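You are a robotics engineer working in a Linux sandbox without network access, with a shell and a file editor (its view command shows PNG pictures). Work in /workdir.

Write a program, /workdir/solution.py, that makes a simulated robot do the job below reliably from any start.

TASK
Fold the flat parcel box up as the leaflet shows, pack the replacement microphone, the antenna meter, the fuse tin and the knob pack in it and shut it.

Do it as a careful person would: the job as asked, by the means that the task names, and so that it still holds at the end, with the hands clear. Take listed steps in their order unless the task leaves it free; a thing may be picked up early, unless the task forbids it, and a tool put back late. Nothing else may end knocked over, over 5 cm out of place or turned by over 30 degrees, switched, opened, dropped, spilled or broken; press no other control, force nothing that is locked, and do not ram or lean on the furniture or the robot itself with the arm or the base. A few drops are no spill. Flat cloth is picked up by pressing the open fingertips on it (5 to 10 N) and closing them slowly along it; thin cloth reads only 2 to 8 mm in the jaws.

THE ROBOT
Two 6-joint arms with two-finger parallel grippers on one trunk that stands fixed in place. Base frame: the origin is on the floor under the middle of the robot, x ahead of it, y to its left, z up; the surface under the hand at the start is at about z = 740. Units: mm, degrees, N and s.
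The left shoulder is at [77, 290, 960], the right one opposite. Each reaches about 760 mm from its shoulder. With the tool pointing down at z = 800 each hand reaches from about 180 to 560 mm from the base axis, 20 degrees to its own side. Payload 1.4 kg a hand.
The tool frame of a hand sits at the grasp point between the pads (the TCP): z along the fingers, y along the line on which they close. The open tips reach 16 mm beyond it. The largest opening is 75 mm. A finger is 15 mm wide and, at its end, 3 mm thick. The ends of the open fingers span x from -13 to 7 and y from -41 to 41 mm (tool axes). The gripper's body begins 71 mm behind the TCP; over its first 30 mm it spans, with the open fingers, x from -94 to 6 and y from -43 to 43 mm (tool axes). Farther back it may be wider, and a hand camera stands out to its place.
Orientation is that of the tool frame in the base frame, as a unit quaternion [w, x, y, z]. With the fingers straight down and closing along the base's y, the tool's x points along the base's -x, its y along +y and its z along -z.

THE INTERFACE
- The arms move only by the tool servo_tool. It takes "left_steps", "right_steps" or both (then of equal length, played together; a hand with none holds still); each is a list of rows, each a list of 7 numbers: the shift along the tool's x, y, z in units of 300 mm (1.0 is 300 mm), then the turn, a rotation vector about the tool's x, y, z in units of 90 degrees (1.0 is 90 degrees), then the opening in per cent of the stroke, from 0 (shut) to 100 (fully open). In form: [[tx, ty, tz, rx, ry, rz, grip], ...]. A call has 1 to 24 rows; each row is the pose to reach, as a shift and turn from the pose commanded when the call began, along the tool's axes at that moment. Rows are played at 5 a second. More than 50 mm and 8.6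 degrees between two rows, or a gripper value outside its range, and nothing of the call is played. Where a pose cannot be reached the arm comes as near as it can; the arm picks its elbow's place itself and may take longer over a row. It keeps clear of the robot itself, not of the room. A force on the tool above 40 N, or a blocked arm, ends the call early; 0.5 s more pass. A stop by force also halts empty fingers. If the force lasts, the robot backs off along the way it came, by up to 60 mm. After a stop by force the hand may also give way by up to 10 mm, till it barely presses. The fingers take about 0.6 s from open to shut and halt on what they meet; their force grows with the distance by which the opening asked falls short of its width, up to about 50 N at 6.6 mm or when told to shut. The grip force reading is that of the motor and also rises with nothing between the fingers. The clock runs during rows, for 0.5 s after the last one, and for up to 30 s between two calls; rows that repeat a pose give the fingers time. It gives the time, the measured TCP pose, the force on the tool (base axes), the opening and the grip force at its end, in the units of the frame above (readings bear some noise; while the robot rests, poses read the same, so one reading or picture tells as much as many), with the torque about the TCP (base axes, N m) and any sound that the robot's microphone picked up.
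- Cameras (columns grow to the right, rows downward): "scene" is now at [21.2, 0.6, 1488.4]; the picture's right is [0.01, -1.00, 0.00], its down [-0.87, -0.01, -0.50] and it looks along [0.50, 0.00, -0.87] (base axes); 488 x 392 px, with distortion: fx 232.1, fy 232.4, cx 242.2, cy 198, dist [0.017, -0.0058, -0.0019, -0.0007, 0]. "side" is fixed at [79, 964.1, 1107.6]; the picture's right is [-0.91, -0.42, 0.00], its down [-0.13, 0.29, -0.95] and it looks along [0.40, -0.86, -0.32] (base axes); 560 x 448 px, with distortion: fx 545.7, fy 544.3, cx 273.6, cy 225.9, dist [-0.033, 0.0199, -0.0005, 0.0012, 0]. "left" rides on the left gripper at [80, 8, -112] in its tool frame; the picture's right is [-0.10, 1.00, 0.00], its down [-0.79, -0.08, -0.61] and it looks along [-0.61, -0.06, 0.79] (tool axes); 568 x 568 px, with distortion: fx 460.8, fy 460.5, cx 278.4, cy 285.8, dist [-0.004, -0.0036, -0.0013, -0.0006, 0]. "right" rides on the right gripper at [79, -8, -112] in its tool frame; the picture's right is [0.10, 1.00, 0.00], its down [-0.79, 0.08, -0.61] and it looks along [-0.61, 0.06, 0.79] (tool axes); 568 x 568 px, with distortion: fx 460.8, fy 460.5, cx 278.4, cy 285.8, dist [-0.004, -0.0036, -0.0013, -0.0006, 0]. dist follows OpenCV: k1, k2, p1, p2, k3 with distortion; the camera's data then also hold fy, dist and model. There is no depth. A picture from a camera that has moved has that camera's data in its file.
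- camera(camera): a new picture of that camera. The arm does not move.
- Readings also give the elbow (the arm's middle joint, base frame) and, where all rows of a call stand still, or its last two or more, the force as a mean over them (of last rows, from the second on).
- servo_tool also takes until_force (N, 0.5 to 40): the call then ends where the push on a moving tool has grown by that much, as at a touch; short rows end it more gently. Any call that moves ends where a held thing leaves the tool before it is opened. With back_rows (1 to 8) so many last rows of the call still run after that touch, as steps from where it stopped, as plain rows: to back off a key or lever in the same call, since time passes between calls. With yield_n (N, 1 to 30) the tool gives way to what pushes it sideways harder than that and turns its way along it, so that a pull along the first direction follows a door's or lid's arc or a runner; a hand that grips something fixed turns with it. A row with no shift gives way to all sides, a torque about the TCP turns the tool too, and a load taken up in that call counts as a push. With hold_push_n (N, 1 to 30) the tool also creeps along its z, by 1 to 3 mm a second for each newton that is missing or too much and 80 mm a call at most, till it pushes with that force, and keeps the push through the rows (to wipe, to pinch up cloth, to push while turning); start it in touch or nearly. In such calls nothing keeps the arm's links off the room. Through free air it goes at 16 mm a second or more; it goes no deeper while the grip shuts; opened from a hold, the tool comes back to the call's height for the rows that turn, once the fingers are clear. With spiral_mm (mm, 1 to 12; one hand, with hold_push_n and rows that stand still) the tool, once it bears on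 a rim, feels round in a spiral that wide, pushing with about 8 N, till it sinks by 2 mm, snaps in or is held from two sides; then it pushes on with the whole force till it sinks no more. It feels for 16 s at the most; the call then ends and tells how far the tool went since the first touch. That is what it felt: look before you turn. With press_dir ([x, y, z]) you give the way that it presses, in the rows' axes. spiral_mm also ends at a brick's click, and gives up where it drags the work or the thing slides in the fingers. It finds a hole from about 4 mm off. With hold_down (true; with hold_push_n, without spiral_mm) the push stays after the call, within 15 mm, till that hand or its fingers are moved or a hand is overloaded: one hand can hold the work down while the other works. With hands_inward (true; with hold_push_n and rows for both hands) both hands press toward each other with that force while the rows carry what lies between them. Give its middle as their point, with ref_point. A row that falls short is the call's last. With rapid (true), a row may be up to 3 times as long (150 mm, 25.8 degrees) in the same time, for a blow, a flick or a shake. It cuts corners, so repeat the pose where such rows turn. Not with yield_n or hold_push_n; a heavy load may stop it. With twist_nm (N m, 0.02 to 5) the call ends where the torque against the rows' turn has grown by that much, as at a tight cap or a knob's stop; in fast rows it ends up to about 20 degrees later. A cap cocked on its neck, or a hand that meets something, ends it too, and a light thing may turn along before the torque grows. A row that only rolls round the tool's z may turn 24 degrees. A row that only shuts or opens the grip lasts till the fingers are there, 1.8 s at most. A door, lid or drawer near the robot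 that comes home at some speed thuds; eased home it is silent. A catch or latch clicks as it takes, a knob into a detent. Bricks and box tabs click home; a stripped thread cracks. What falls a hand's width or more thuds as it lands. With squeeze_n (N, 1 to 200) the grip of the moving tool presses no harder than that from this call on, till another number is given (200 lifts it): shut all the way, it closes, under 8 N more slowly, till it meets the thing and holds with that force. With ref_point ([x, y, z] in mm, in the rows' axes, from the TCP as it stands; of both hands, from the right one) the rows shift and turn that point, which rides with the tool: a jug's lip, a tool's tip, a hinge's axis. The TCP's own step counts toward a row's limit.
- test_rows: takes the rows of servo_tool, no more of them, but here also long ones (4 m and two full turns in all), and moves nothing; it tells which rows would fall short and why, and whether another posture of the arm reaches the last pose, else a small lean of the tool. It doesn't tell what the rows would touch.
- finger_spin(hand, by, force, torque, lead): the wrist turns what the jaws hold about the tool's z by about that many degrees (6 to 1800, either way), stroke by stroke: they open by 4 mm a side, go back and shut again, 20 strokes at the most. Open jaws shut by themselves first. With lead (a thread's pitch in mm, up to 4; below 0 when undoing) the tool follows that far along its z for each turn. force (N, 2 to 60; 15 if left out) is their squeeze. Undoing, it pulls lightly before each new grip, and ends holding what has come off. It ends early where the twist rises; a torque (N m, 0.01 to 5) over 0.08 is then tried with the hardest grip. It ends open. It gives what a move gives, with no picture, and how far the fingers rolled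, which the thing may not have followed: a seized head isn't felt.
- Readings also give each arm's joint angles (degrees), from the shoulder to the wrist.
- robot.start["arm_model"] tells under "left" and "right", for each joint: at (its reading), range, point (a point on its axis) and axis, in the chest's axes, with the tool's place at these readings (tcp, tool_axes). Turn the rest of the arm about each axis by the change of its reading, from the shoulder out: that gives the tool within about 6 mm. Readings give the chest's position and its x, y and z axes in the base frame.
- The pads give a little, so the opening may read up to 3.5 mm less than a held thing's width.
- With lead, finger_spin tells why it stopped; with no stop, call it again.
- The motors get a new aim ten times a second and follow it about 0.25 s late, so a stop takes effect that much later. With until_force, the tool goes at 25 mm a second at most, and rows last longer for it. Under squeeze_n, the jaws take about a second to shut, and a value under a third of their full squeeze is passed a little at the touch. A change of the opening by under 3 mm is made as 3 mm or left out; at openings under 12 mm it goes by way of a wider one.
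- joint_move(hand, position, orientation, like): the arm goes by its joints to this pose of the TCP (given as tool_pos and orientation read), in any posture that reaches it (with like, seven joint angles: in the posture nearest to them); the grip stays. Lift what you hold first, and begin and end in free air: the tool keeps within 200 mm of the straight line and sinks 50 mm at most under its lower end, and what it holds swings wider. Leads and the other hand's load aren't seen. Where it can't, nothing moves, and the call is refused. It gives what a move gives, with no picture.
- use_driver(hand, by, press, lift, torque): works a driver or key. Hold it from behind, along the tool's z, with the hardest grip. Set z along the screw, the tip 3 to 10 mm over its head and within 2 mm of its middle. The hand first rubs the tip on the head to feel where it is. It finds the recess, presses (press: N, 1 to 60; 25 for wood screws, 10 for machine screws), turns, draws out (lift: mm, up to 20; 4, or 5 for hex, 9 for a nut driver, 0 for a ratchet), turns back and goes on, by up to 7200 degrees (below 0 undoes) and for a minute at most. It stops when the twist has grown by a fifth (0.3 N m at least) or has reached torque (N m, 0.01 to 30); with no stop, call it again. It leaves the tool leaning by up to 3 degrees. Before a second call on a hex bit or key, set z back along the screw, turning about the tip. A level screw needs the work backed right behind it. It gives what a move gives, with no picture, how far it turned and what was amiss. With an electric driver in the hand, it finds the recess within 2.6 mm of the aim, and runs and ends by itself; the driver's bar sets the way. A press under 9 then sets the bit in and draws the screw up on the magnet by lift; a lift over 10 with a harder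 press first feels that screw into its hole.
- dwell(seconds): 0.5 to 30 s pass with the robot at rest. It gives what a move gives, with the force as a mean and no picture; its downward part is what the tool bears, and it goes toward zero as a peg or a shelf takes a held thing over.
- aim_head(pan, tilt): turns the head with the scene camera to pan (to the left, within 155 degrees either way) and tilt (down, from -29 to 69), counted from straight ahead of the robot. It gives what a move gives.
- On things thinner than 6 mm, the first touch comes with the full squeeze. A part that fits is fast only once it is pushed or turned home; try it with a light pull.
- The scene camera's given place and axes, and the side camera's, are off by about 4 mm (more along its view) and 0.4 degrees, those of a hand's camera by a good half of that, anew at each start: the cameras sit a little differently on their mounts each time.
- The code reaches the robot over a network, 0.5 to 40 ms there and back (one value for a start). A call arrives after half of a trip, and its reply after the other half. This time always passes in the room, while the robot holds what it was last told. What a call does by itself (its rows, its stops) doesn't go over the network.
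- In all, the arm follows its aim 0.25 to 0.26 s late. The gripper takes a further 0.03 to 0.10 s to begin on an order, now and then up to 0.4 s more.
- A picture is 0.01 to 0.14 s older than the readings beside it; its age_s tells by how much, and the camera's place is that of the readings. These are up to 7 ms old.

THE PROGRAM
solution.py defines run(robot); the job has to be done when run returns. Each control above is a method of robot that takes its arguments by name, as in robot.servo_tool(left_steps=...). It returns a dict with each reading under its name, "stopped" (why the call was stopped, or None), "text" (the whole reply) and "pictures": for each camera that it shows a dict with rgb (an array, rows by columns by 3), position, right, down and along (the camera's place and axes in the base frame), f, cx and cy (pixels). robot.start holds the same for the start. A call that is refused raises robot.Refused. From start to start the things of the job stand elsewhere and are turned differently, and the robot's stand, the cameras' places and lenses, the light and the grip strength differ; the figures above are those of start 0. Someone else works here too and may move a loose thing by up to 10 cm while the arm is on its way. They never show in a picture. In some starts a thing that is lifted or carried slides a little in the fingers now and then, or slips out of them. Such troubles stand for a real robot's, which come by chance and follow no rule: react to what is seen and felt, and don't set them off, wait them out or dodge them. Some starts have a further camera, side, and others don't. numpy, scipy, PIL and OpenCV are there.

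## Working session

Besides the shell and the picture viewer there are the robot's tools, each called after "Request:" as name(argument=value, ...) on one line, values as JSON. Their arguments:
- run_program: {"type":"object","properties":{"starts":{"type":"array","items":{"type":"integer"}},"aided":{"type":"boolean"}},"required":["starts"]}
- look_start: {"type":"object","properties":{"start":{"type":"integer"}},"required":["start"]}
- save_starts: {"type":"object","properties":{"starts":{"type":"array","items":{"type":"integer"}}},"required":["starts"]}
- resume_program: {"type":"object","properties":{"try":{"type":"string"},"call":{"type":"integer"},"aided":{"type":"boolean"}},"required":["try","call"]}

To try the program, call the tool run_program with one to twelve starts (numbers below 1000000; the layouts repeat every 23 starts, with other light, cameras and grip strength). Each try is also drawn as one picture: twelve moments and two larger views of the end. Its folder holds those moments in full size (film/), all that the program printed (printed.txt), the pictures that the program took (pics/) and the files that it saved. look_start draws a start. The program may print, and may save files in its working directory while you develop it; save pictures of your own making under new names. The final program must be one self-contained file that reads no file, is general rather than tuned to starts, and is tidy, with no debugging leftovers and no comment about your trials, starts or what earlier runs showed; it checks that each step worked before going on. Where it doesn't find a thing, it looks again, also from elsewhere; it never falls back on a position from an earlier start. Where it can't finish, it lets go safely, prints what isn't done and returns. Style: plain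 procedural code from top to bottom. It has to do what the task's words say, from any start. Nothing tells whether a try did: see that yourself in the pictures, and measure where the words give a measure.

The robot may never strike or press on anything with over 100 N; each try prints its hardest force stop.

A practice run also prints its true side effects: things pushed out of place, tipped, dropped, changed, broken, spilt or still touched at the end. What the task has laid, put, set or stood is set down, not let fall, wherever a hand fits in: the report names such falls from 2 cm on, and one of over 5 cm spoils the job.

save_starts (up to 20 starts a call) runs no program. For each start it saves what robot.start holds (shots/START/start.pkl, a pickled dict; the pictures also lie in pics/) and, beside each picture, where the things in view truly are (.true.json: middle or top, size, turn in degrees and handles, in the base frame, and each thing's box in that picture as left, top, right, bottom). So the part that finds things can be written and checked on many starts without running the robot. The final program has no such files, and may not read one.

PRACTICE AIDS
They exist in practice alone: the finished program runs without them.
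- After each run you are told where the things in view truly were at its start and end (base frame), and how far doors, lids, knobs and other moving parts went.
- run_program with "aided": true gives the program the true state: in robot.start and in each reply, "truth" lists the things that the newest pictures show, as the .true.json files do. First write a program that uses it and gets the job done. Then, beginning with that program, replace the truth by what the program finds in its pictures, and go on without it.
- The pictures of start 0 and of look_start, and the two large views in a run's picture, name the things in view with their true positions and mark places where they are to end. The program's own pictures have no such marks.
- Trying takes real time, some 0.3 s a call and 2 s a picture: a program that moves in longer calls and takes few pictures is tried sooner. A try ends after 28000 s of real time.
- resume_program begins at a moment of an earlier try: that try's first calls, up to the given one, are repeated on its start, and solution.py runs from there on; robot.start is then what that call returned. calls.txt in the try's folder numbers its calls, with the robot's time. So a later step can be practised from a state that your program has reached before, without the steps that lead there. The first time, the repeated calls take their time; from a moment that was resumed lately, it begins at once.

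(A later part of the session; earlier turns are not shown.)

```bash
cd /workdir && cat src/c_see.py src/d_survey.py
```

```text
# ---------------------------------------------------------------- the box

def mirrored(half):
    return half + [(-u, v) for u, v in half[::-1]]


# Box frame: u away from the robot, v toward the lid, z up from the table.
# Each panel: its parent, a point of its crease, the crease's axis and its outline on the flat blank.
PANELS = {
    'base': (None, None, None, mirrored([(96.5, -79), (96.5, 79)])),
    'front': ('base', (0, -79), (-1, 0), mirrored([(97, -140.2), (97, -79)])),
    'top': ('front', (0, -140.2), (-1, 0), mirrored([(93.7, -146.7), (93.7, -140.2)])),
    'inner': ('top', (0, -146.7), (-1, 0), mirrored(
        [(37, -205.5), (38, -208.5), (68, -208.5), (69, -205.5), (91, -205.5), (93.5, -146.7)])),
    'back': ('base', (0, 79), (1, 0), mirrored([(97, 79), (97, 140.2)])),
    'lid': ('back', (0, 140.2), (1, 0), mirrored([(91.5, 140.2), (91.5, 288.3)])),
    'flap': ('lid', (0, 288.3), (1, 0), mirrored([(87, 288.3), (76, 341.3)])),
}
for end, e in (('near', -1), ('far', 1)):
    PANELS[end + ' side'] = ('base', (96.5 * e, 0), (0, -e),
                             [(u * e, v) for u, v in [(96.5, -75.8), (157.6, -75.8), (157.6, 75.8), (96.5, 75.8)]])
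    for wall, w in (('front', -1), ('back', 1)):
        PANELS['%s %s ear' % (end, wall)] = (end + ' side', (0, 75.8 * w), (w, 0), [
            (u * e, v * w) for u, v in [(99, 75.8), (155.5, 75.8), (155.5, 115), (145.5, 135.6), (99, 135.6)]])
    PANELS[end + ' wing'] = ('lid', (91.5 * e, 0), (0, -e), [(u * e, v) for u, v in [
        (91.5, 146.5), (102, 148), (114, 156), (128, 174), (145, 204), (145, 261), (91.5, 282)]])
BLANK = np.array(mirrored([
    (0, -205.5), (37, -205.5), (38, -208.5), (68, -208.5), (69, -205.5), (91, -205.5), (93.7, -140.2),
    (97, -140.2), (97, -135.6), (145.5, -135.6), (155.5, -115), (155.5, -75.8), (157.6, -75.8), (157.6, 75.8),
    (155.5, 75.8), (155.5, 115), (145.5, 135.6), (97, 135.6), (97, 140.2), (91.5, 140.2), (91.5, 146.5),
    (102, 148), (114, 156), (128, 174), (145, 204), (145, 261), (91.5, 282), (91.5, 288.3), (87, 288.3),
    (76, 341.3), (0, 341.3)]))
CREASES = [[(-96, -79), (96, -79)], [(-96, 79), (96, 79)], [(-96, 140.2), (96, 140.2)], [(-90, 288.3), (90, 288.3)]]
for e in (-1, 1):
    CREASES += [[(96.5 * e, -76), (96.5 * e, 76)], [(91.5 * e, 150), (91.5 * e, 280)],
                [(36 * e, -71.4), (70 * e, -71.4)]]
    for w in (-1, 1):
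        CREASES += [[(100 * e, 75.8 * w), (154 * e, 75.8 * w)], [(98.3 * e, 78 * w), (98.3 * e, 134 * w)]]
CARD = 2.7


def heading(pose=None):
    return rot(Z, (S['box'] if pose is None else pose)[2])


def way(u, v, z):
    return heading() @ [u, v, z]


def to_room(points, pose=None):
    pose = S['box'] if pose is None else pose
    return np.asarray(points, float) @ heading(pose).T + [pose[0], pose[1], TABLE]


def place(u, v, z):
    return to_room([u, v, z])


def along_line(corners, step):
    """Points along a line of corners on the flat blank, with the normal to the right of each."""
    points, normals = [], []
    corners = np.asarray(corners, float)
    for a, b in zip(corners[:-1], corners[1:]):
        length = np.linalg.norm(b - a)
        for s in np.arange(3, length - 2.9, step) if length >= 8 else []:
            points.append([*a + (b - a) * s / length, CARD])
            normals.append([(b - a)[1] / length, -(b - a)[0] / length, 0])
    return np.array(points), np.array(normals)


# ---------------------------------------------------------------- cameras

NAILS = np.array([[5.9, -39.2, 15], [5.9, 39.2, 15]])      # the open fingers' corners that the camera sees


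def hand_mount(hand, error):
    s = SIDE[hand]
    right = unit([-.098 * s, .995, 0])
    along = unit([-.6126, -.06 * s, .7882])
    return error[:3] + [80, 8 * s, -112.3], turn(error[3:]) @ np.array([right, np.cross(along, right), along]).T


def hand_camera(hand, q, arm=None):
    """True place and axes of a hand's camera at the joint readings q."""
    arm = arm or ARM[hand]
    p, R = forward(hand, q + arm['offset'])[:2]
    spot, axes = hand_mount(hand, arm['mount'])
    return p + arm['shift'] + R @ spot, R @ axes


def nudged(camera, by):
    """A camera shifted and turned about a point near the fingertips."""
    p, C = camera
    R = turn(by[3:])
    return p + 140 * (C[:, 2] - R @ C[:, 2]) + by[:3], R @ C


def project(picture, points, camera=None):
    p, C = camera or picture['camera']
    local = (points - p) @ C
    depth = np.maximum(local[..., 2], 1.)
    x, y = np.clip(local[..., 0] / depth, -2, 2), np.clip(local[..., 1] / depth, -2, 2)
    k1, k2, p1, p2, k3 = picture['dist']
    r2 = x * x + y * y
    bulge = 1 + r2 * (k1 + r2 * (k2 + r2 * k3))
    return np.stack([picture['f'] * (x * bulge + 2 * p1 * x * y + p2 * (r2 + 2 * x * x)) + picture['cx'],
                     picture['fy'] * (y * bulge + p1 * (r2 + 2 * y * y) + 2 * p2 * x * y) + picture['cy']], -1)


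def prepare(picture, name, q=None):
    rgb = gaussian_filter(picture['rgb'].astype(np.float32), (.8, .8, 0))
    light = rgb.mean(-1)
    picture = dict(picture, name=name, q=q, smooth=rgb, light=np.log(light + 5),
                   brown=(rgb[..., 0] - rgb[..., 2]) / (light + 15))
    if name in SIDE:
        dark = cv2.morphologyEx((rgb.max(-1) < 52).astype(np.uint8), cv2.MORPH_OPEN, np.ones((7, 7)))
        picture.update(camera=hand_camera(name, q), hidden=cv2.dilate(dark, np.ones((9, 9))))
    else:
        axes = np.array([picture['right'], picture['down'], picture['along']]).T
        picture.update(camera=(np.array(picture['position']), axes), hidden=np.zeros(light.shape, np.uint8))
    return picture


def photo(name):
    picture = call('camera', camera=name)['pictures'][name]
    return prepare(picture, name, joints(name) if name in SIDE else None)


def sample(image, pixels):
    return map_coordinates(image, [pixels[..., 1], pixels[..., 0]], order=1, mode='nearest')


def in_view(picture, pixels, border=6):
    return ((pixels > border) & (pixels < np.array(picture['light'].shape[::-1]) - 1 - border)).all(-1)


def card_mask(picture):
    """+1 where the picture shows card, -1 where it shows something else, 0 where the fingers hide it."""
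    return np.where(picture['hidden'] > 0, 0, np.where(picture['brown'] > .33, 1, -1)).astype(np.float32)


def overhead(picture, image, xs, ys, height=0.):
    """An image redrawn as seen from above, one pixel for each of the places xs by ys."""
    grid = np.stack(np.meshgrid(xs, ys, [TABLE + height], indexing='ij'), -1)[:, :, 0]
    pixels = project(picture, grid).astype(np.float32)
    return cv2.remap(image, pixels[..., 0], pixels[..., 1], cv2.INTER_LINEAR)


def match_blank(picture, yaws):
    """The pose at which the blank's outline best covers the card in a picture, and the share covered."""
    xs, ys = np.arange(-300, 1200, 4.), np.arange(-900, 1300, 4.)
    seen = overhead(picture, card_mask(picture), xs, ys, CARD)
    best = (-np.inf, None)
    for yaw in yaws:
        shape = np.zeros((191, 191), np.uint8)
        corners = (BLANK @ rot(Z, yaw)[:2, :2].T)[:, ::-1] / 4 + 95
        cv2.fillPoly(shape, [np.round(corners).astype(np.int32)], 1)
        pattern = 2. * shape - cv2.dilate(shape, np.ones((11, 11)))
        score = cv2.matchTemplate(seen, pattern.astype(np.float32), cv2.TM_CCORR) / shape.sum()
        i, j = np.unravel_index(score.argmax(), score.shape)
        best = max(best, (score[i, j], (xs[i + 95], ys[j + 95], yaw)), key=lambda pair: pair[0])
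    return np.array(best[1], float), best[0]


def find_marks(picture, camera, points, normals, reach, line):
    """Search across the blank's rim (or, with line, its creases) for where the picture shows it."""
    at = project(picture, points, camera)
    tangent = project(picture, points + np.cross(Z, normals), camera) - at
    tangent /= np.linalg.norm(tangent, axis=1, keepdims=True) + 1e-9
    across = tangent[:, ::-1] * [1, -1]
    across *= np.sign(((project(picture, points + normals, camera) - at) * across).sum(1, keepdims=True))
    s = np.arange(-reach - 6, reach + 6.1, .5)
    strip = (at[:, None, None] + across[:, None, None] * s[:, None, None]
             + tangent[:, None, None] * np.arange(-3, 3.1, 1.5)[:, None])
    if line:
        strength = gaussian_filter1d(sample(picture['light'], strip).mean(-1), 5, order=2) / .0003
    else:
        card = picture['brown'] * np.exp(picture['light'] / 2)
        strength = -gaussian_filter1d(sample(card, strip).mean(-1), 2, order=1) / .12
    strength[sample(picture['hidden'], strip).any(-1)] = 0
    strength[:, :12] = strength[:, -12:] = 0
    k = (strength * np.exp(-.5 * (s / reach) ** 2)).argmax(1)
    before, peak, after = (strength[np.arange(len(k)), k + i] for i in (-1, 0, 1))
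    good = in_view(picture, at) & (peak > 1) & (np.minimum(before, after) > 0)
    shift = s[k] + np.clip((after - before) / np.maximum(2 * peak - before - after, 1e-6), -2, 2) / 4
    return good, at + across * shift[:, None], across * (.6 if line else 1)


def blank_marks(picture, camera, pose, reach):
    """Points of the flat blank, the pixels where they are seen and the direction in which that is known."""
    groups = [along_line(BLANK, 4)]
    if reach <= 12 and picture['name'] in SIDE:
        groups.append([np.vstack(part) for part in zip(*(along_line(line, 6) for line in CREASES))])
    found = []
    for line, (points, normals) in enumerate(groups):
        good, pixels, across = find_marks(picture, camera, to_room(points, pose), normals @ heading(pose).T, reach, line)
        found.append((points[good], pixels[good], across[good]))
    return [np.vstack(part) for part in zip(*found)]


def misfit(picture, camera, pose, marks):
    points, pixels, across = marks
    return ((project(picture, to_room(points, pose), camera) - pixels) * across).sum(1)


def fit_view(picture, pose):
    """Marks of the flat blank in a hand's picture whose camera may be some degrees off, or None."""
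    weights = cv2.resize(card_mask(picture), None, fx=.25, fy=.25, interpolation=cv2.INTER_AREA)
    rim = to_room(along_line(BLANK, 4)[0], pose)
    trials = []
    for spin in range(-9, 10, 3):
        camera = nudged(picture['camera'], np.r_[0, 0, 0, picture['camera'][1][:, 2] * spin])
        shape = np.zeros(np.array(weights.shape) + 48, np.uint8)
        cv2.fillPoly(shape, [np.round(project(picture, rim, camera) / 4 + 24).astype(np.int32)], 1)
        score = cv2.matchTemplate(shape.astype(np.float32), weights, cv2.TM_CCORR)
        trials.append((score.max(), spin, np.array(np.unravel_index(score.argmax(), score.shape)) - 24))
    _, spin, shift = max(trials, key=lambda trial: trial[0])
    p, C = picture['camera']
    tilt = C @ [-np.degrees(4 * shift[0] / picture['f']), np.degrees(4 * shift[1] / picture['f']), spin]
    by = np.r_[140 * (turn(tilt) @ C[:, 2] - C[:, 2]), tilt]
    for reach in (24, 16, 12, 8, 5, 4):
        marks = blank_marks(picture, nudged(picture['camera'], by), pose, reach)
        by = least_squares(lambda x: np.r_[misfit(picture, nudged(picture['camera'], x), pose, marks),
                                           x[:3] / 10, x[3:] / 4],
                           by, loss='cauchy', f_scale=max(.7, reach / 6)).x
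    errors = np.abs(misfit(picture, nudged(picture['camera'], by), pose, marks))
    return marks if len(errors) > 90 and np.median(errors) < .5 else None


def find_nails(hand, pictures):
    """The pixels of the open fingers' corners, from several pictures with changing background."""
    if len(pictures) < 4:
        return None
    light = np.percentile([picture['smooth'].mean(-1) for picture in pictures], 70, axis=0)
    seen = []
    for x, y in project(pictures[0], NAILS, hand_mount(hand, np.zeros(6))).astype(int):
        patch = cv2.resize(light[y - 30:y + 40, x - 30:x + 30], None, fx=4, fy=4, interpolation=cv2.INTER_CUBIC)
        dark, bright = np.percentile(patch, 5), np.median(patch[:20])
        rows, columns = np.nonzero(patch < (dark + bright) / 2)
        if bright < 2 * dark or rows.min() < 8:
            return None
        top = rows <= rows.min() + 10
        seen.append([x - 30.4 + columns[top].mean() / 4, y - 30.4 + rows.min() / 4])
    return hand, pictures[0], np.array(seen)


def calibrate(hands, views):
    """Fit the joints' offsets, the arms' places, the cameras' mounts and the blank's pose to the views."""
    spread = np.r_[[1.] * 3, [3.] * 3, 12, 2.5, 8, [1.5] * 3, [.25] * 3]

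    nails = [find_nails(hand, [picture for picture, marks in views if picture['name'] == hand]) for hand in hands]
    nails = [found for found in nails if found]

    def unpack(x):
        return {hand: dict(offset=y[:6], shift=y[6:9], mount=y[9:])
                for hand, y in zip(hands, x[3:].reshape(-1, 15))}

    def errors(x):
        arms = unpack(x)
        parts = [misfit(picture, hand_camera(picture['name'], picture['q'], arms[picture['name']]), x[:3], marks)
                 for picture, marks in views if picture['name'] in hands]
        parts += [8 * (project(picture, NAILS, hand_mount(hand, arms[hand]['mount'])) - seen).ravel()
                  for hand, picture, seen in nails]
        known = np.r_[(x[:3] - S['first seen']) / [6, 6, 1], (x[3:].reshape(-1, 15) / spread).ravel()]
        return np.r_[np.concatenate(parts) / 8, known]

    x = np.r_[S['box'], np.concatenate([ARM[hand][key] for hand in hands for key in ('offset', 'shift', 'mount')])]
    x = least_squares(errors, x, loss='soft_l1').x
    S['box'] = x[:3]
    for hand, values in unpack(x).items():
        ARM[hand].update(values)
    return np.median(np.abs(errors(x))) * 8


# ---------------------------------------------------------------- looking round

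def leaning(hand, p, spin=0., pitch=0., roll=0.):
    """Tool axes at p: pointing down, pitched away from the shoulder, rolled and spun about the fingers."""
    azimuth = np.degrees(np.arctan2(p[1] - 300 * SIDE[hand], p[0] - 60))
    return rot(Z, azimuth) @ rot(Y, -pitch) @ rot(X, roll) @ rot(Z, spin) @ DOWN


def park(hand):
    p = np.array([250., 470 * SIDE[hand], 920])
    swing(hand, p, leaning(hand, p), 75)


def viewpoint(hand, target, spin, pitch, roll, distance, clearance):
    """A reachable tool pose, clear of the table and the robot, from which the hand's camera sees the target."""
    for more in (0, 10, 20, 30, 40, -10):
        R = leaning(hand, target, spin, pitch + more, roll)
        for back in range(distance, distance + 130, 20):
            p = target - R @ (unit([-.42, 0, .91]) * back + [80, 0, -112])
            hull = HULL @ R.T + p
            clear = hull[:, 2].min() > TABLE + clearance and ((hull[:, 0] > 190) | (hull[:, 2] > 930)).all()
            if clear and solve(hand, p, R)[1] > 6:
                return p + R @ TIP, R
    return None


def go_over(hand, p, R, gap=None, height=60):
    """Swing to a pose in free air, first rising as far as is needed to keep that height on the way."""
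    for _ in range(8):
        start, goal = ARM[hand]['q'], solve(hand, p - R @ TIP, R)[0]
        poses = [true_pose(hand, start + (goal - start) * share) for share in np.linspace(0, 1, 9)]
        lows = [(HULL @ axes.T + at)[:, 2].min() for at, axes in poses]
        if min(lows) > min(TABLE + height, lows[-1] - 5):
            break
        at, axes = poses[0]
        if solve(hand, at + 25 * Z, axes)[1] < 1:
            break
        move(hand, (at + axes @ TIP + 25 * Z, axes))
    return swing(hand, p, R, gap)


def find_blank():
    for pan in (15, 35, -5):
        call('aim_head', pan=pan, tilt=62)
        picture = photo('scene')
        pose, share = match_blank(picture, range(-90, 91, 3))
        if share > .5:
            for reach in (4, 3, 2):
                marks = blank_marks(picture, picture['camera'], pose, reach)
                pose = least_squares(lambda x: misfit(picture, picture['camera'], x, marks), pose,
                                     loss='cauchy', f_scale=.4).x
            S['box'] = S['first seen'] = pose
            return picture
    raise GiveUp('the flat box was not found')


VIEWS = {       # place looked at (u, v), then spin, pitch and roll of the hand
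    'left': [(-40, 130, 0, 0, 0), (30, 140, -80, 0, 0), (-60, -70, -80, -20, 0), (40, -110, 0, 20, -25),
             (-40, -110, 80, 0, 0), (40, 110, 80, 35, 0), (40, 120, 0, 15, 25), (0, -120, 0, 0, 0),
             (0, 200, 40, 10, 0), (-20, -100, -40, 10, 0)],
    'right': [(0, -140, 0, 0, 0), (-40, -120, 75, 20, 0), (0, -90, 0, 45, 20), (30, -120, -75, 20, 0),
              (0, -120, 0, 25, -25), (-30, -110, 40, 45, -15), (-20, -130, -40, 10, 0), (0, -100, -30, 40, 0),
              (20, -130, 30, 15, 15)],
}


def learn_arms():
    """The readings are some degrees off: find the true joint angles from pictures of the flat blank."""
    views, done = [], []
    for hand in SIDE:
        count = 0
        for u, v, *angles in VIEWS[hand]:
            pose = viewpoint(hand, place(u, v, 0), *angles, 250, 60)
            if pose is None or count == 7:
                continue
            go_over(hand, *pose, 75)
            settle(hand, within=3)
            picture = photo(hand)
            marks = fit_view(picture, S['box'])
            if marks:
                views.append((picture, marks))
                count += 1
                error = calibrate(done + [hand], views)
        if count < 4 or error > 2:
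            raise GiveUp('the %s arm could not be calibrated' % hand)
        print(hand, count, error)
        done.append(hand)
        park(hand)
```

```bash
cd /workdir && cat src/e_fold.py src/dbg.py dev/x8.py mk.sh lib.py
```

```text
# ---------------------------------------------------------------- folding

def reachable(hand, p, R, point=TIP, room=2.):
    """Whether the arm reaches this pose with its hand clear of the robot's stand."""
    at = p - R @ point
    hull = HULL @ R.T + at
    return solve(hand, at, R)[1] > room and ((hull[:, 0] > 175) | (hull[:, 2] > 905)).all()


def fingertip(R, toward, gap):
    """The tool point at the end of that finger which lies toward a direction."""
    return TIP + np.sign(R[:, 1] @ toward) * Y * gap / 2


def rise(hand, by=60., gap=None):
    move(hand, (where(hand) + by * Z, None), gap=gap)


def tilted(camera, toward=X, degrees=0.):
    """Tool axes with the camera on one side and the hand leaning over toward a level direction."""
    return rot(np.cross(Z, toward), degrees) @ frame(-Z, camera)


def hold_down(hand, p, R, gap=75, press=22):
    """Pin the card to the table with the open fingertips."""
    go_over(hand, p + 75 * Z, R, gap)
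    move(hand, (p + 12 * Z, R))
    settle(hand, within=2)
    move(hand, (p + 3 * Z, R), step=4)
    move(hand, (None, None), force=(0, 0, -press), rest=1)


def lift_edge(hand, crease, out, length, camera, now, goal=54, squeeze=11, press=15):
    """Press one fingertip beside a crease, close the other on the panel's edge and roll the hand inward."""
    rolled = lambda roll: tilted(camera, -out, roll)
    inner = lambda gap: fingertip(rolled(0), -out, gap)
    gap, width = min(75., length + 16), length * np.cos(np.radians(now))
    foot = crease - (gap - width) / 2 * out
    go_over(hand, foot + (25 + now) * Z + out * gap / 2, rolled(-2.5), gap, 30)
    move(hand, (foot + 11 * Z, rolled(-2.5)), point=inner(gap), step=15)
    settle(hand, inner(gap))
    move(hand, (foot + 4 * Z, None), point=inner(gap), step=4)
    hold = dict(force=(0, 0, -press))
    move(hand, (None, None), point=inner(gap - 20), rest=1, **hold)
    st(hand, 'press', inner(gap))
    foot = crease - 3 * out + 4 * Z
    move(hand, (foot, None), point=inner(width + 3), gap=0, squeeze=squeeze, rest=5, **hold)
    gap = opening(hand)
    st(hand, 'sq', inner(gap))
    most = max([roll for roll in range(10, goal + 1) if reachable(hand, foot, rolled(roll), inner(gap))])
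    most = most if now > 3 else min(most, 18)
    move(hand, (foot, rolled(most)), point=inner(gap), angle=3, rest=12, **hold)
    st(hand, 'roll %d' % most, inner(opening(hand)))
    gap = opening(hand)
    move(hand, (foot, rolled(max(0, .62 * most - .38 * now - 7))), point=inner(gap), angle=5, **hold)
    st(hand, 'back', inner(gap))
    move(hand, (foot + 3 * Z, None), point=inner(75), gap=75, rest=2)
    st(hand, 'open', inner(75))
    move(hand, (foot + 8 * Z - 3 * out, rolled(0)), (foot + (now + most * .7 + 20) * Z - 3 * out, None), point=inner(75))
    st(hand, 'clear')


def side_pose(e, v, angle, up=22.):
    """The tool's pose with its fingers along a side wall that stands at this angle."""
    a = np.radians(angle)
    return place(e * (96.5 + up * np.cos(a)), v, 1.5 + up * np.sin(a)), tilted(way(0, -1, 0), way(e, 0, 0), 90 - angle)


def stand_side(hand, e, v, now, lean, pose=None):
    """Take a side wall by its faces, slide the blank to a new pose by it, and fold it well past upright."""
    out = way(e, 0, 0)
    p, R = side_pose(e, v, 90 - lean)
    aside = 43 * np.sin(np.radians(90 - lean - now)) / np.cos(np.radians(lean)) * out
    go_over(hand, p + aside - 45 * R[:, 2], R, 50, 40)
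    move(hand, (p + aside, R), step=12)
    settle(hand, within=2)
    st(hand, 'around')
    move(hand, (None, None), gap=0, squeeze=25, rest=4)
    st(hand, 'gripped')
    S['box'] = S['box'] + [*aside[:2], 0]
    move(hand, side_pose(e, v, 90), angle=4)
    st(hand, 'upright')
    if pose is not None:
        before, stops = S['box'].copy(), []
        for share in np.linspace(0, 1, 7)[1:]:
            S['box'] = before + (np.array(pose) - before) * share
            stops.append(side_pose(e, v, 90))
        move(hand, *stops, step=12, angle=3)
        st(hand, 'carried')
    most = max(angle for angle in range(90, 142) if reachable(hand, *side_pose(e, v, angle), room=0))
    move(hand, *[side_pose(e, v, angle) for angle in np.linspace(90, most, 6)[1:]], angle=4, rest=1)
    st(hand, 'over %d' % most)
    call('dwell', seconds=6)
    st(hand, 'waited')
    move(hand, *[side_pose(e, v, angle) for angle in np.linspace(most, .62 * most - 5, 6)[1:]], angle=5)
    settle(hand, within=2)
    st(hand, 'back')
    move(hand, (None, None), gap=40, rest=1)
    move(hand, side_pose(e, v, .62 * most - 5, 85))
    st(hand, 'rest')


def raise_side(e, pose=None):
    hand, v = 'left', 20
    for _ in range(5):
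        now = tang('left side' if e < 0 else 'right side')
        lean = max(a for a in range(-10, 26) if a == -10 or all(
            reachable(hand, p + 20 * way(e, 0, 0), R) for p, R in (side_pose(e, v, 90 - a), side_pose(e, v, 90 - a, 67))))
        print('now', now, 'lean', lean)
        if now > 20 and now + lean > 42:
            break
        lift_edge(hand, place(96.5 * e, v, 0), way(e, 0, 0), 61, way(0, -1, 0), now)
        oracle()
    stand_side(hand, e, v, now, min(lean, 90 - now), pose)
    oracle()


def fold_ear(hand, e, w):
    """Push an ear round its upright crease till it nearly lies against the side wall."""
    R = tilted(way(0, w, 0), way(0, w, 0), 38 if hand == 'right' else 25)

    def tip(angle, z=26):
        a = np.radians(angle)
        return place(e * (99 - 42 * np.sin(a) + 4 * np.cos(a)), w * (75.8 + 42 * np.cos(a) + 4 * np.sin(a)), z), R

    go_over(hand, *tip(-22, 85), 0, 75)
    move(hand, tip(-22), step=20)
    settle(hand, within=2)
    for angle in (0, 30, 60, 90, 120, 145, 165):
        move(hand, tip(angle), step=8, force=1.5 * way(-e * np.cos(np.radians(angle)), -w * np.sin(np.radians(angle)), 0))
        st(hand, 'ear %d' % angle)
    call('dwell', seconds=4)
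    st(hand, 'waited')
    move(hand, *[tip(angle) for angle in (140, 115, 90, 65)], tip(65, 85), step=15)
    st(hand, 'rest')



# ---- dev helpers
import pickle, os, time, sys
np.set_printoptions(precision=1, suppress=True, linewidth=200)
LOG = []; CALLS = []; TRUTH = {}
START = int(os.getcwd().split('start')[-1].split('_')[0]) if 'start' in os.getcwd() else -1
_call = call
def call(name, **a):
    r = _call(name, **a); S['n'] = S.get('n', 0) + 1
    for t in r.get('truth', []): TRUTH[t['name'].replace('flat parcel box', '').strip() or 'box'] = dict(t, at=S['n'])
    if name == 'servo_tool':
        CALLS.append({h: (ARM[h]['told'], ARM[h]['q'], ARM[h]['way'], joints(h), r[h + '_wrist_force'], r[h + '_moment'], ARM[h]['push']) for h in SIDE})
    extra = [(k, v) for k, v in r.items() if not any(w in k for w in ('tool_pos', 'orientation', 'force', 'moment', 'opening', 'joint', 'elbow', 'chest', 'head', 'truth', 'pictures', 'text', 'stopped', 'taken', 'so far')) and k != 't']
    if extra or r['stopped']: print('  NOTE', S['n'], r['stopped'], extra)
    if name == 'camera':
        c = a['camera']
        if c in r['pictures']: LOG.append(dict(n=S['n'], cam=c, pic=r['pictures'][c], q={h: joints(h) for h in SIDE}, op={h: opening(h) for h in SIDE}, arm=pickle.loads(pickle.dumps(ARM)), truth=dict(TRUTH), tag=S.get('tag'), box=pickle.loads(pickle.dumps(S.get('box')))))
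    return r
def dump():
    pickle.dump(LOG, open('log.pkl', 'wb')); pickle.dump(CALLS, open('calls.pkl', 'wb'))
def mark(name):
    pickle.dump(({k: v for k, v in S.items() if k != 'robot'}, ARM, TRUTH), open('ck_%s.pkl' % name, 'wb')); print('MARK', name, 'call', S['n'], 't', S['read']['t'])
def restore(robot, path):
    s, a, t = pickle.load(open(path, 'rb')); S.update(s); ARM.update(a); TRUTH.update(t); S['robot'] = robot
def ang():
    s = ' '.join(''.join(w[0] for w in k.split()).upper() + '=%d' % t['now'] + ('' if t['at'] == S['n'] else '?') for k, t in sorted(TRUTH.items()) if abs(t.get('now', 0)) > .5)
    if 'box' in TRUTH:
        t = TRUTH['box']; s += ' box %s %d %d' % (np.round(t['centre']).astype(int).tolist(), t['yaw'], t['tilt'])
    return s
def st(h, tag='', point=TIP):
    c, B = place(0, 0, 0), heading()
    p, R = true_pose(h, joints(h)); w, Rw = true_pose(h, ARM[h]['q']); r = S['read']
    print(f"[{S['n']}] {tag} {h[0]}", B.T @ (p + R @ point - c), 'e', B.T @ (p + R @ point - w - Rw @ point), 'r', B.T @ turn_of(R @ Rw.T), 'F', np.round(B.T @ r[h + '_wrist_force']).astype(int), 'op', r[h + '_opening'], r[h + '_gripper_force'], ang(), 'ROOM %d' % S['room'] if S.get('room', 99) < 40 else ''); S['room'] = 99
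def peek(tag=None):
    S['tag'] = tag
    try: call('camera', camera='side')
    except Exception: call('camera', camera='scene')
    S['tag'] = None
def true_box():
    P = {'left side': (-96.5, 0), 'right side': (96.5, 0), 'front wall': (0, -79), 'back wall': (0, 79)}
    n = TRUTH['box']['at']
    A = [(0, 0)] + [P[k] for k in P if k in TRUTH and TRUTH[k]['at'] == n]; B = [TRUTH['box']['centre'][:2]] + [TRUTH[k]['pivot'][:2] for k in P if k in TRUTH and TRUTH[k]['at'] == n]
    A = np.array(A, float); B = np.array(B, float)
    return least_squares(lambda x: np.r_[(A @ rot(Z, x[2])[:2, :2].T + x[:2] - B).ravel(), x[2] - TRUTH['box']['yaw']], np.r_[B[0], TRUTH['box']['yaw']]).x
def oracle(first=False):
    peek(); t = true_box()
    if first: S['tie'] = (S['box'].copy(), t)
    a, b = S['tie']
    S['box'] = np.r_[a[:2] + rot(Z, a[2] - b[2])[:2, :2] @ (t - b)[:2], t[2] + a[2] - b[2]]
def tang(k): return TRUTH[k]['now']
def run(robot):
    begin(robot); restore(robot, '/workdir/runs/016_start7/ck_drag.pkl')
    try:
        raise_side(-1, (385, 180, 0)); mark('near')
        raise_side(1, (385, 180, 0)); mark('sides')
        hold_down('left', place(-10, 40, 0), tilted(way(-1, 0, 0), way(0, 1, 0), 25), 0); st('left', 'hold')
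        for e in (-1, 1): fold_ear('right', e, -1); oracle()
        rise('left', 80); park('left')
        hold_down('right', place(0, -112, 0), tilted(way(0, -1, 0), way(0, -1, 0), 30)); st('right', 'hold')
        for e in (-1, 1): fold_ear('left', e, 1); oracle()
        mark('ears')
    finally: dump()
#!/bin/bash
cd /workdir; cat src/a_kin.py src/b_move.py src/c_see.py $(ls src/[d-z]_*.py 2>/dev/null) src/dbg.py "$@" > solution.py; python -m py_compile solution.py
import glob
exec(''.join(open(f).read() for f in sorted(glob.glob('/workdir/src/[a-z]_*.py'))))
import pickle,json,time,sys
from PIL import Image
np.set_printoptions(precision=2,suppress=True,linewidth=200)
def load(l):
    ARM.update(l['arm']); S['box']=l['box']
    return prepare(l['pic'],l['cam'],l['q'].get(l['cam']))
```

```bash
cd /workdir && ls runs runs/021_start7 runs/021_start7/pics runs/021_start7/film; ls start0/pics
```

```text
runs:
003_start1
004_start1
005_start7
006_start7
007_start7
008_start12
008_start7
009_start7
010_start7
011_start7
012_start7
013_start7
014_start7
015_start1
015_start14
015_start19
015_start7
016_start7
017_start7
018_start7
019_start7
020_start7
021_start7

runs/021_start7:
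calls.pkl
calls.txt
ck_ears.pkl
ck_near.pkl
ck_sides.pkl
film
film.png
log.pkl
pics
printed.txt
solution.py

runs/021_start7/film:
00_119s.png
01_134s.png
02_152s.png
03_180s.png
04_202s.png
05_226s.png
06_251s.png
07_281s.png
08_316s.png
09_372s.png
10_414s.png
11_446s.png

runs/021_start7/pics:
107_side.json
107_side.png
122_side.json
122_side.png
140_side.json
140_side.png
155_side.json
155_side.png
173_side.json
173_side.png
194_side.json
194_side.png
211_side.json
211_side.png
227_side.json
227_side.png
243_side.json
243_side.png
265_side.json
265_side.png
292_side.json
292_side.png
310_side.json
310_side.png
340_side.json
340_side.png
355_side.json
355_side.png
000_left.json
000_left.png
000_right.json
000_right.png
000_scene.json
000_scene.png
000_side.json
000_side.png
```

View /workdir/start0/pics/000_scene.png

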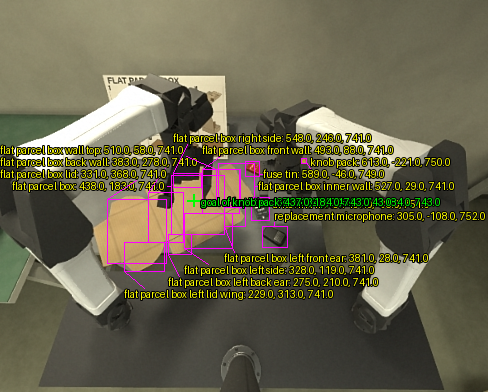

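View /workdir/runs/021_start7/film.png

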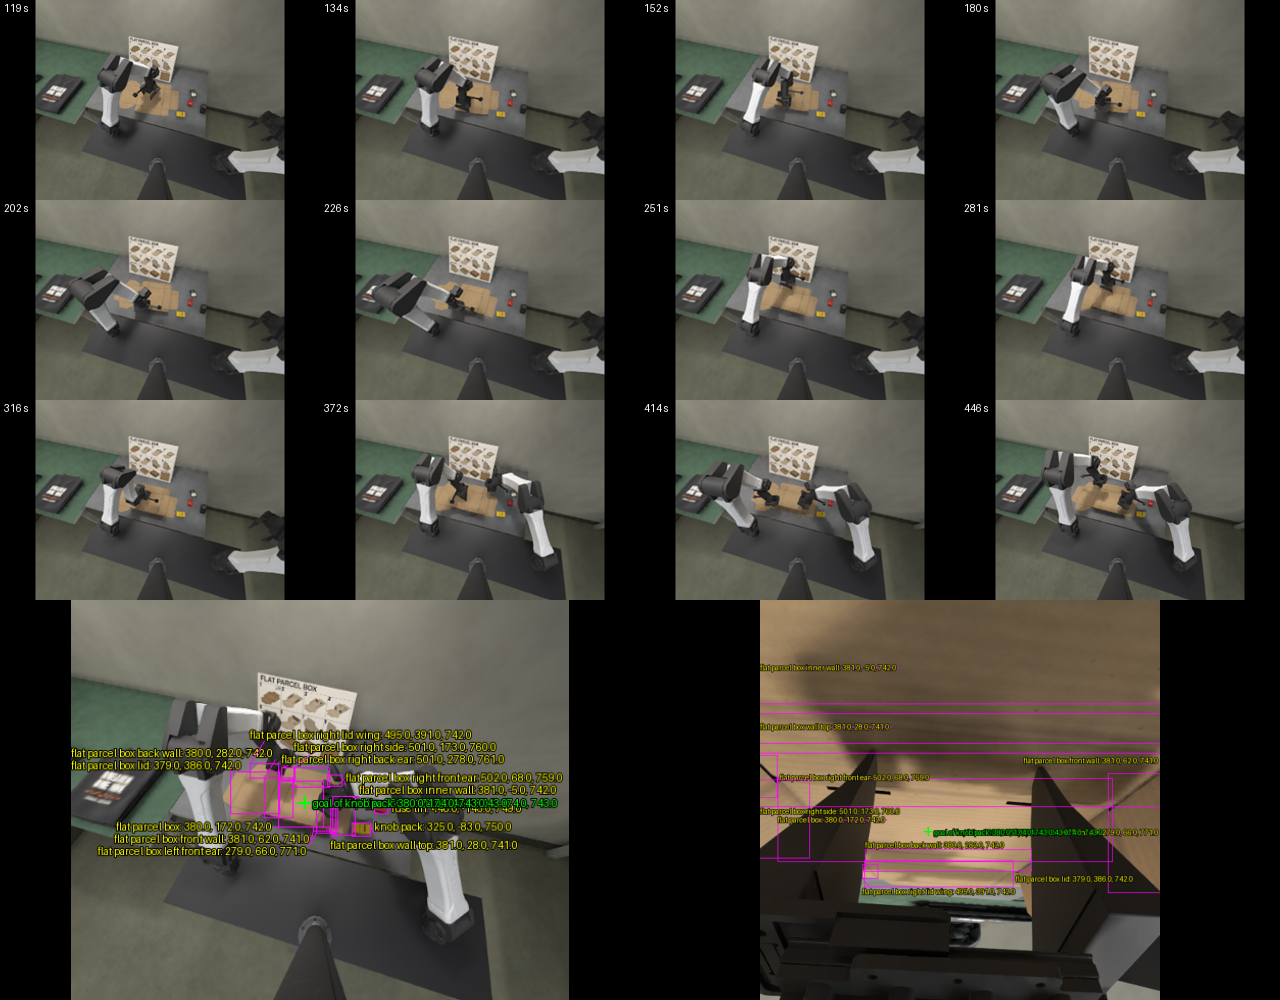

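```bash
cd /workdir && ls v | head -80; cat tab.py; python tab.py
```

```text
a.png
b.png
mosaic.png
import json,glob,pickle,numpy as np
for i in list(range(26))+[46]:
    T={}
    for f in glob.glob(f'shots/{i}/pics/*.true.json'):
        for t in json.load(open(f))['things']: T[t['name']]=t
    s=pickle.load(open(f'shots/{i}/start.pkl','rb'))
    b=T['flat parcel box']
    print(i,b['centre'],b['size'],b['yaw'],'|',[(n[:4],[int(x) for x in T[n]['centre'][:2]],int(T[n]['yaw'])) for n in ['replacement microphone','antenna meter','fuse tin','knob pack'] if n in T], s['chest position'],s['head pan, tilt'])
    if i<3 or i>22: print('   ',[(n,T[n].get('size')) for n in T if 'flat' not in n])
names=set()
for f in glob.glob('shots/*/pics/*.true.json'):
    for t in json.load(open(f))['things']: names.add(t['name'])
print(names)
0 [438.0, 183.0, 741.0] [193.0, 158.0, 3.0] 30.0 | [('repl', [305, -108], 149), ('ante', [409, -63], -72), ('fuse', [589, -46], -28), ('knob', [613, -221], -177)] [0.1, 0.0, 960.0] [0.5, 60.0]
    [('replacement microphone', [48.0, 78.0, 24.0]), ('antenna meter', [44.0, 86.0, 22.0]), ('fuse tin', [38.0, 58.0, 18.0]), ('knob pack', [40.0, 66.0, 20.0])]
1 [451.0, 212.0, 741.0] [193.0, 158.0, 3.0] 4.0 | [('repl', [436, -262], 78), ('ante', [297, -62], -165), ('fuse', [442, -186], -76), ('knob', [541, -87], 36)] [-0.2, 0.0, 959.9] [6.9, 62.3]
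    [('replacement microphone', [48.0, 78.0, 24.0]), ('antenna meter', [44.0, 86.0, 22.0]), ('fuse tin', [38.0, 58.0, 18.0]), ('knob pack', [40.0, 66.0, 20.0])]
2 [496.0, 167.0, 741.0] [193.0, 158.0, 3.0] 7.0 | [('repl', [370, -126], 67), ('ante', [444, -260], -22), ('fuse', [599, -144], 44), ('knob', [346, -238], 154)] [0.1, 0.1, 959.8] [-5.1, 58.7]
    [('replacement microphone', [48.0, 78.0, 24.0]), ('antenna meter', [44.0, 86.0, 22.0]), ('fuse tin', [38.0, 58.0, 18.0]), ('knob pack', [40.0, 66.0, 20.0])]
3 [463.0, 265.0, 741.0] [193.0, 158.0, 3.0] 30.0 | [('repl', [578, -190], -159), ('ante', [294, 49], -95), ('fuse', [435, -74], -24), ('knob', [554, -66], -92)] [-0.1, -0.0, 960.1] [19.2, 68.8]
4 [407.0, 180.0, 741.0] [193.0, 158.0, 3.0] -13.0 | [('repl', [300, -181], -126), ('ante', [312, -282], 77), ('fuse', [409, -209], 101), ('knob', [512, -138], 149)] [-0.2, -0.1, 960.1] [1.5, 64.0]
5 [450.0, 123.0, 741.0] [193.0, 158.0, 3.0] 3.0 | [('repl', [465, -310], 28), ('ante', [358, -221], 165), ('fuse', [505, -173], -74), ('knob', [313, -108], 176)] [-0.1, -0.1, 960.0] [5.8, 68.8]
6 [345.0, 142.0, 741.0] [193.0, 158.0, 3.0] 35.0 | [('repl', [289, -78], -84), ('ante', [350, -187], 59), ('fuse', [517, -87], 25), ('knob', [634, -25], -70)] [-0.0, -0.1, 959.9] [-1.2, 61.8]
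7 [440.0, 136.0, 741.0] [193.0, 158.0, 3.0] 7.0 | [('repl', [419, -250], -96), ('ante', [541, -155], 112), ('fuse', [448, -146], 87), ('knob', [325, -83], -172)] [0.1, 0.1, 959.9] [-5.2, 60.5]
8 [482.0, 272.0, 741.0] [193.0, 158.0, 3.0] 7.0 | [('repl', [595, -14], 81), ('ante', [357, -163], 149), ('fuse', [638, -144], 132), ('knob', [505, -118], -72)] [0.1, 0.1, 960.0] [1.5, 67.1]
9 [395.0, 96.0, 741.0] [193.0, 158.0, 3.0] 1.0 | [('repl', [210, -207], -85), ('ante', [361, -182], -97), ('fuse', [390, -312], -36), ('knob', [468, -173], 159)] [0.1, -0.1, 960.0] [-11.5, 62.0]
10 [393.0, 198.0, 741.0] [193.0, 158.0, 3.0] 11.0 | [('repl', [582, -169], 170), ('ante', [353, -225], 90), ('fuse', [458, -130], 138), ('knob', [464, -236], 13)] [-0.1, 0.2, 960.0] [-1.8, 56.7]
11 [356.0, 226.0, 741.0] [193.0, 158.0, 3.0] 2.0 | [('repl', [261, -29], 133), ('ante', [286, -146], -143), ('fuse', [421, -62], 86), ('knob', [507, -37], -170)] [0.0, 0.2, 959.8] [11.8, 65.6]
12 [361.0, 144.0, 741.0] [193.0, 158.0, 3.0] 7.0 | [('repl', [268, -166], -169), ('ante', [364, -201], 177), ('fuse', [603, -184], 133), ('knob', [491, -189], 86)] [-0.1, -0.0, 959.9] [3.7, 62.7]
13 [429.0, 348.0, 741.0] [193.0, 158.0, 3.0] 17.0 | [('repl', [309, 97], 22), ('ante', [335, -125], -153), ('fuse', [335, -30], 6), ('knob', [446, -101], 20)] [0.0, -0.0, 960.0] [2.9, 68.8]
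14 [488.0, 291.0, 741.0] [193.0, 158.0, 3.0] 19.0 | [('repl', [410, -54], 62), ('ante', [684, -102], 68), ('fuse', [649, 29], -142), ('knob', [546, 7], -72)] [0.0, -0.1, 960.0] [23.2, 50.2]
15 [435.0, 202.0, 741.0] [193.0, 158.0, 3.0] 20.0 | [('repl', [411, -46], -102), ('ante', [361, -134], 118), ('fuse', [625, 15], -126), ('knob', [484, -162], -65)] [-0.0, 0.2, 960.0] [17.2, 68.8]
16 [411.0, 192.0, 741.0] [193.0, 158.0, 3.0] -37.0 | [('repl', [301, -159], -1), ('ante', [329, -287], -22), ('fuse', [493, -176], 46), ('knob', [393, -62], 59)] [-0.0, -0.0, 960.0] [0.2, 63.0]
17 [407.0, 230.0, 741.0] [193.0, 158.0, 3.0] -30.0 | [('repl', [465, -120], -152), ('ante', [296, -94], -171), ('fuse', [469, -14], 136), ('knob', [585, -35], 68)] [0.1, -0.0, 960.0] [3.6, 63.9]
18 [472.0, 345.0, 741.0] [193.0, 158.0, 3.0] -17.0 | [('repl', [359, 34], 15), ('ante', [470, -102], -54), ('fuse', [608, 115], 3), ('knob', [456, 4], -49)] [-0.2, 0.1, 960.0] [11.4, 56.8]
19 [337.0, 122.0, 741.0] [193.0, 158.0, 3.0] -5.0 | [('repl', [326, -179], 104), ('ante', [265, -308], -165), ('fuse', [443, -199], 58), ('knob', [375, -291], 132)] [0.0, 0.1, 960.0] [-3.8, 57.8]
20 [494.0, 261.0, 741.0] [193.0, 158.0, 3.0] -17.0 | [('repl', [440, -13], 81), ('ante', [474, -101], -81), ('fuse', [622, 25], 106), ('knob', [598, -119], 22)] [0.1, 0.2, 960.0] [5.5, 60.2]
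21 [363.0, 289.0, 741.0] [193.0, 158.0, 3.0] 24.0 | [('repl', [476, -76], -19), ('ante', [313, -100], -84), ('fuse', [411, 14], -178), ('knob', [494, -179], -142)] [0.1, -0.0, 959.8] [14.4, 60.2]
22 [443.0, 285.0, 741.0] [193.0, 158.0, 3.0] 8.0 | [('repl', [441, -45], 53), ('ante', [555, -88], 93), ('fuse', [555, 22], -171), ('knob', [627, 59], -15)] [-0.2, -0.1, 960.1] [10.4, 57.7]
23 [438.0, 182.0, 741.0] [193.0, 158.0, 3.0] 30.0 | [('repl', [305, -108], 149), ('ante', [409, -63], -72), ('fuse', [589, -47], -28), ('knob', [613, -221], -177)] [0.1, 0.0, 960.1] [8.8, 62.8]
    [('replacement microphone', [48.0, 78.0, 24.0]), ('antenna meter', [44.0, 86.0, 22.0]), ('fuse tin', [38.0, 58.0, 18.0]), ('knob pack', [40.0, 66.0, 20.0])]
24 [451.0, 212.0, 741.0] [193.0, 158.0, 3.0] 4.0 | [('repl', [436, -262], 78), ('ante', [297, -62], -165), ('fuse', [442, -186], -76), ('knob', [541, -87], 36)] [-0.1, -0.0, 960.0] [-5.4, 61.9]
    [('replacement microphone', [48.0, 78.0, 24.0]), ('antenna meter', [44.0, 86.0, 22.0]), ('fuse tin', [38.0, 58.0, 18.0]), ('knob pack', [40.0, 66.0, 20.0])]
25 [496.0, 167.0, 741.0] [193.0, 158.0, 3.0] 7.0 | [('repl', [370, -126], 67), ('ante', [444, -260], -22), ('fuse', [599, -144], 44), ('knob', [346, -238], 154)] [0.1, 0.2, 959.9] [1.3, 59.8]
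    [('replacement microphone', [48.0, 78.0, 24.0]), ('antenna meter', [44.0, 86.0, 22.0]), ('fuse tin', [38.0, 58.0, 18.0]), ('knob pack', [40.0, 66.0, 20.0])]
46 [438.0, 182.0, 741.0] [193.0, 158.0, 3.0] 30.0 | [('repl', [305, -108], 149), ('ante', [409, -63], -72), ('fuse', [589, -47], -28), ('knob', [613, -221], -177)] [0.0, -0.1, 959.9] [0.0, 60.1]
    [('replacement microphone', [48.0, 78.0, 24.0]), ('antenna meter', [44.0, 86.0, 22.0]), ('fuse tin', [38.0, 58.0, 18.0]), ('knob pack', [40.0, 66.0, 20.0])]
{'flat parcel box wall top', 'flat parcel box left front ear', 'flat parcel box right side', 'flat parcel box right back ear', 'flat parcel box right front ear', 'flat parcel box', 'knob pack', 'flat parcel box inner wall', 'flat parcel box inside', 'flat parcel box front wall', 'fuse tin', 'flat parcel box left back ear', 'flat parcel box left side', 'antenna meter', 'replacement microphone', 'flat parcel box left lid wing', 'flat parcel box lid', 'flat parcel box back wall', 'flat parcel box right lid wing'}
```

```bash
cd /workdir && ls runs/003_start1/pics runs/004_start1/pics | head -80; ls pics ck dev
```

```text
runs/003_start1/pics:
000_left.json
000_left.png
000_right.json
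000_right.png
000_scene.json
000_scene.png
000_side.json
000_side.png
003_scene.json
003_scene.png
005_right.json
005_right.png
006_side.json
006_side.png
007_left.json
007_left.png
011_left.json
011_left.png
012_side.json
012_side.png

runs/004_start1/pics:
000_left.json
000_left.png
000_right.json
000_right.png
000_scene.json
000_scene.png
000_side.json
000_side.png
004_left.json
004_left.png
007_left.json
007_left.png
009_left.json
009_left.png
011_left.json
011_left.png
018_right.json
018_right.png
020_right.json
020_right.png
022_right.json
022_right.png
024_right.json
024_right.png
ck:

dev:
base.py
e1.py
e10.py
e2.py
e3.py
e4.py
e5.py
e6.py
e7.py
e8.py
e9.py
mot.py
vis.py
x1.py
x2.py
x3.py
x4.py
x5.py
x6.py
x7.py
x8.py

pics:
```

```bash
cd /workdir && cat mont.py; python mont.py v/a.png 4 0.6 runs/003_start1/pics/0{05_right,07_left,11_left,06_side}.png runs/004_start1/pics/0{04,07,09,11}_left.png
```

```text
import sys
from PIL import Image, ImageDraw
out=sys.argv[1]; cols=int(sys.argv[2]); sc=float(sys.argv[3]); fs=sys.argv[4:]
ims=[Image.open(f).convert('RGB') for f in fs]
ims=[m.resize((int(m.width*sc),int(m.height*sc)),Image.LANCZOS) for m in ims]
W=max(m.width for m in ims);H=max(m.height for m in ims)
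rows=(len(ims)+cols-1)//cols
o=Image.new('RGB',(W*cols,H*rows))
for i,m in enumerate(ims):
    ImageDraw.Draw(m).text((3,3),fs[i].split('/')[-1][:-4],fill=(255,255,0))
    o.paste(m,((i%cols)*W,(i//cols)*H))
o.save(out)
```

View /workdir/v/a.png

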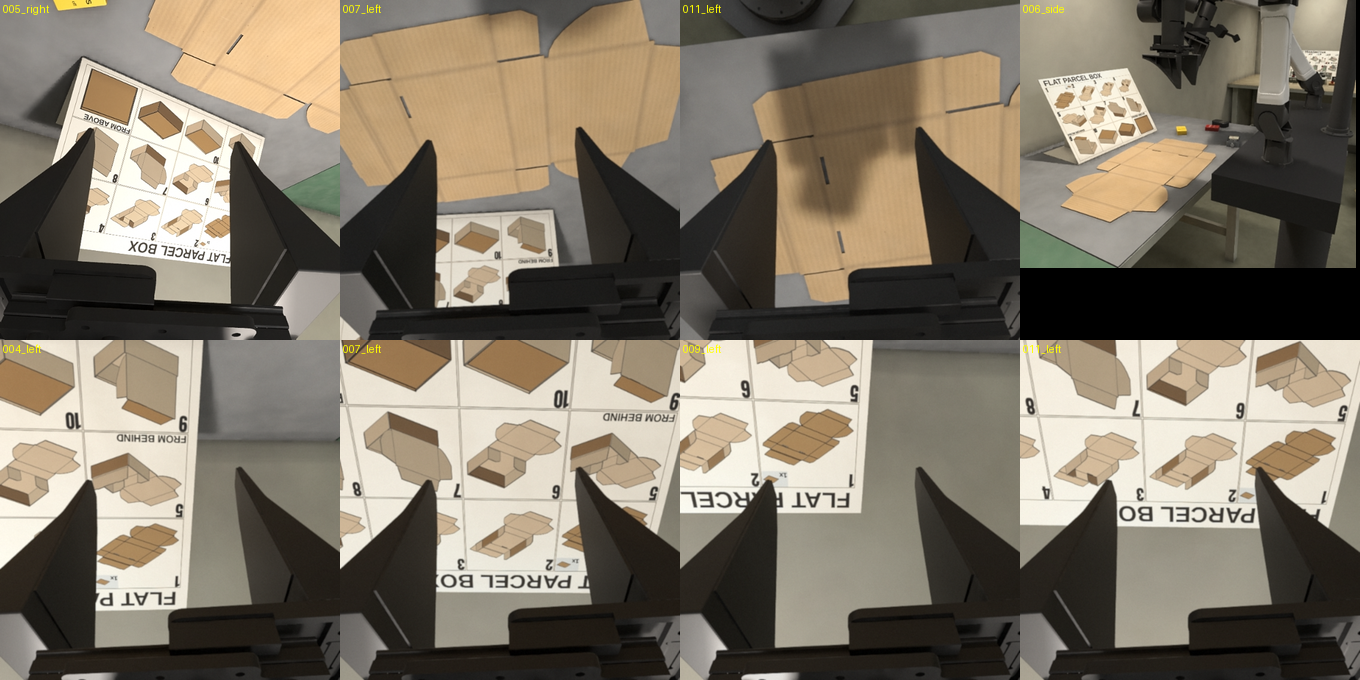

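```bash
cd /workdir && python -c "
from PIL import Image
a=Image.open('runs/004_start1/pics/007_left.png').rotate(180).crop((0,100,568,568)).resize((852,702),Image.LANCZOS)
b=Image.open('runs/003_start1/pics/005_right.png').rotate(195,Image.BICUBIC).crop((120,90,520,470)).resize((740,702),Image.LANCZOS)
o=Image.new('RGB',(1592,702));o.paste(a,(0,0));o.paste(b,(852,0));o.save('v/a.png')"
```

```text
(no output)
```

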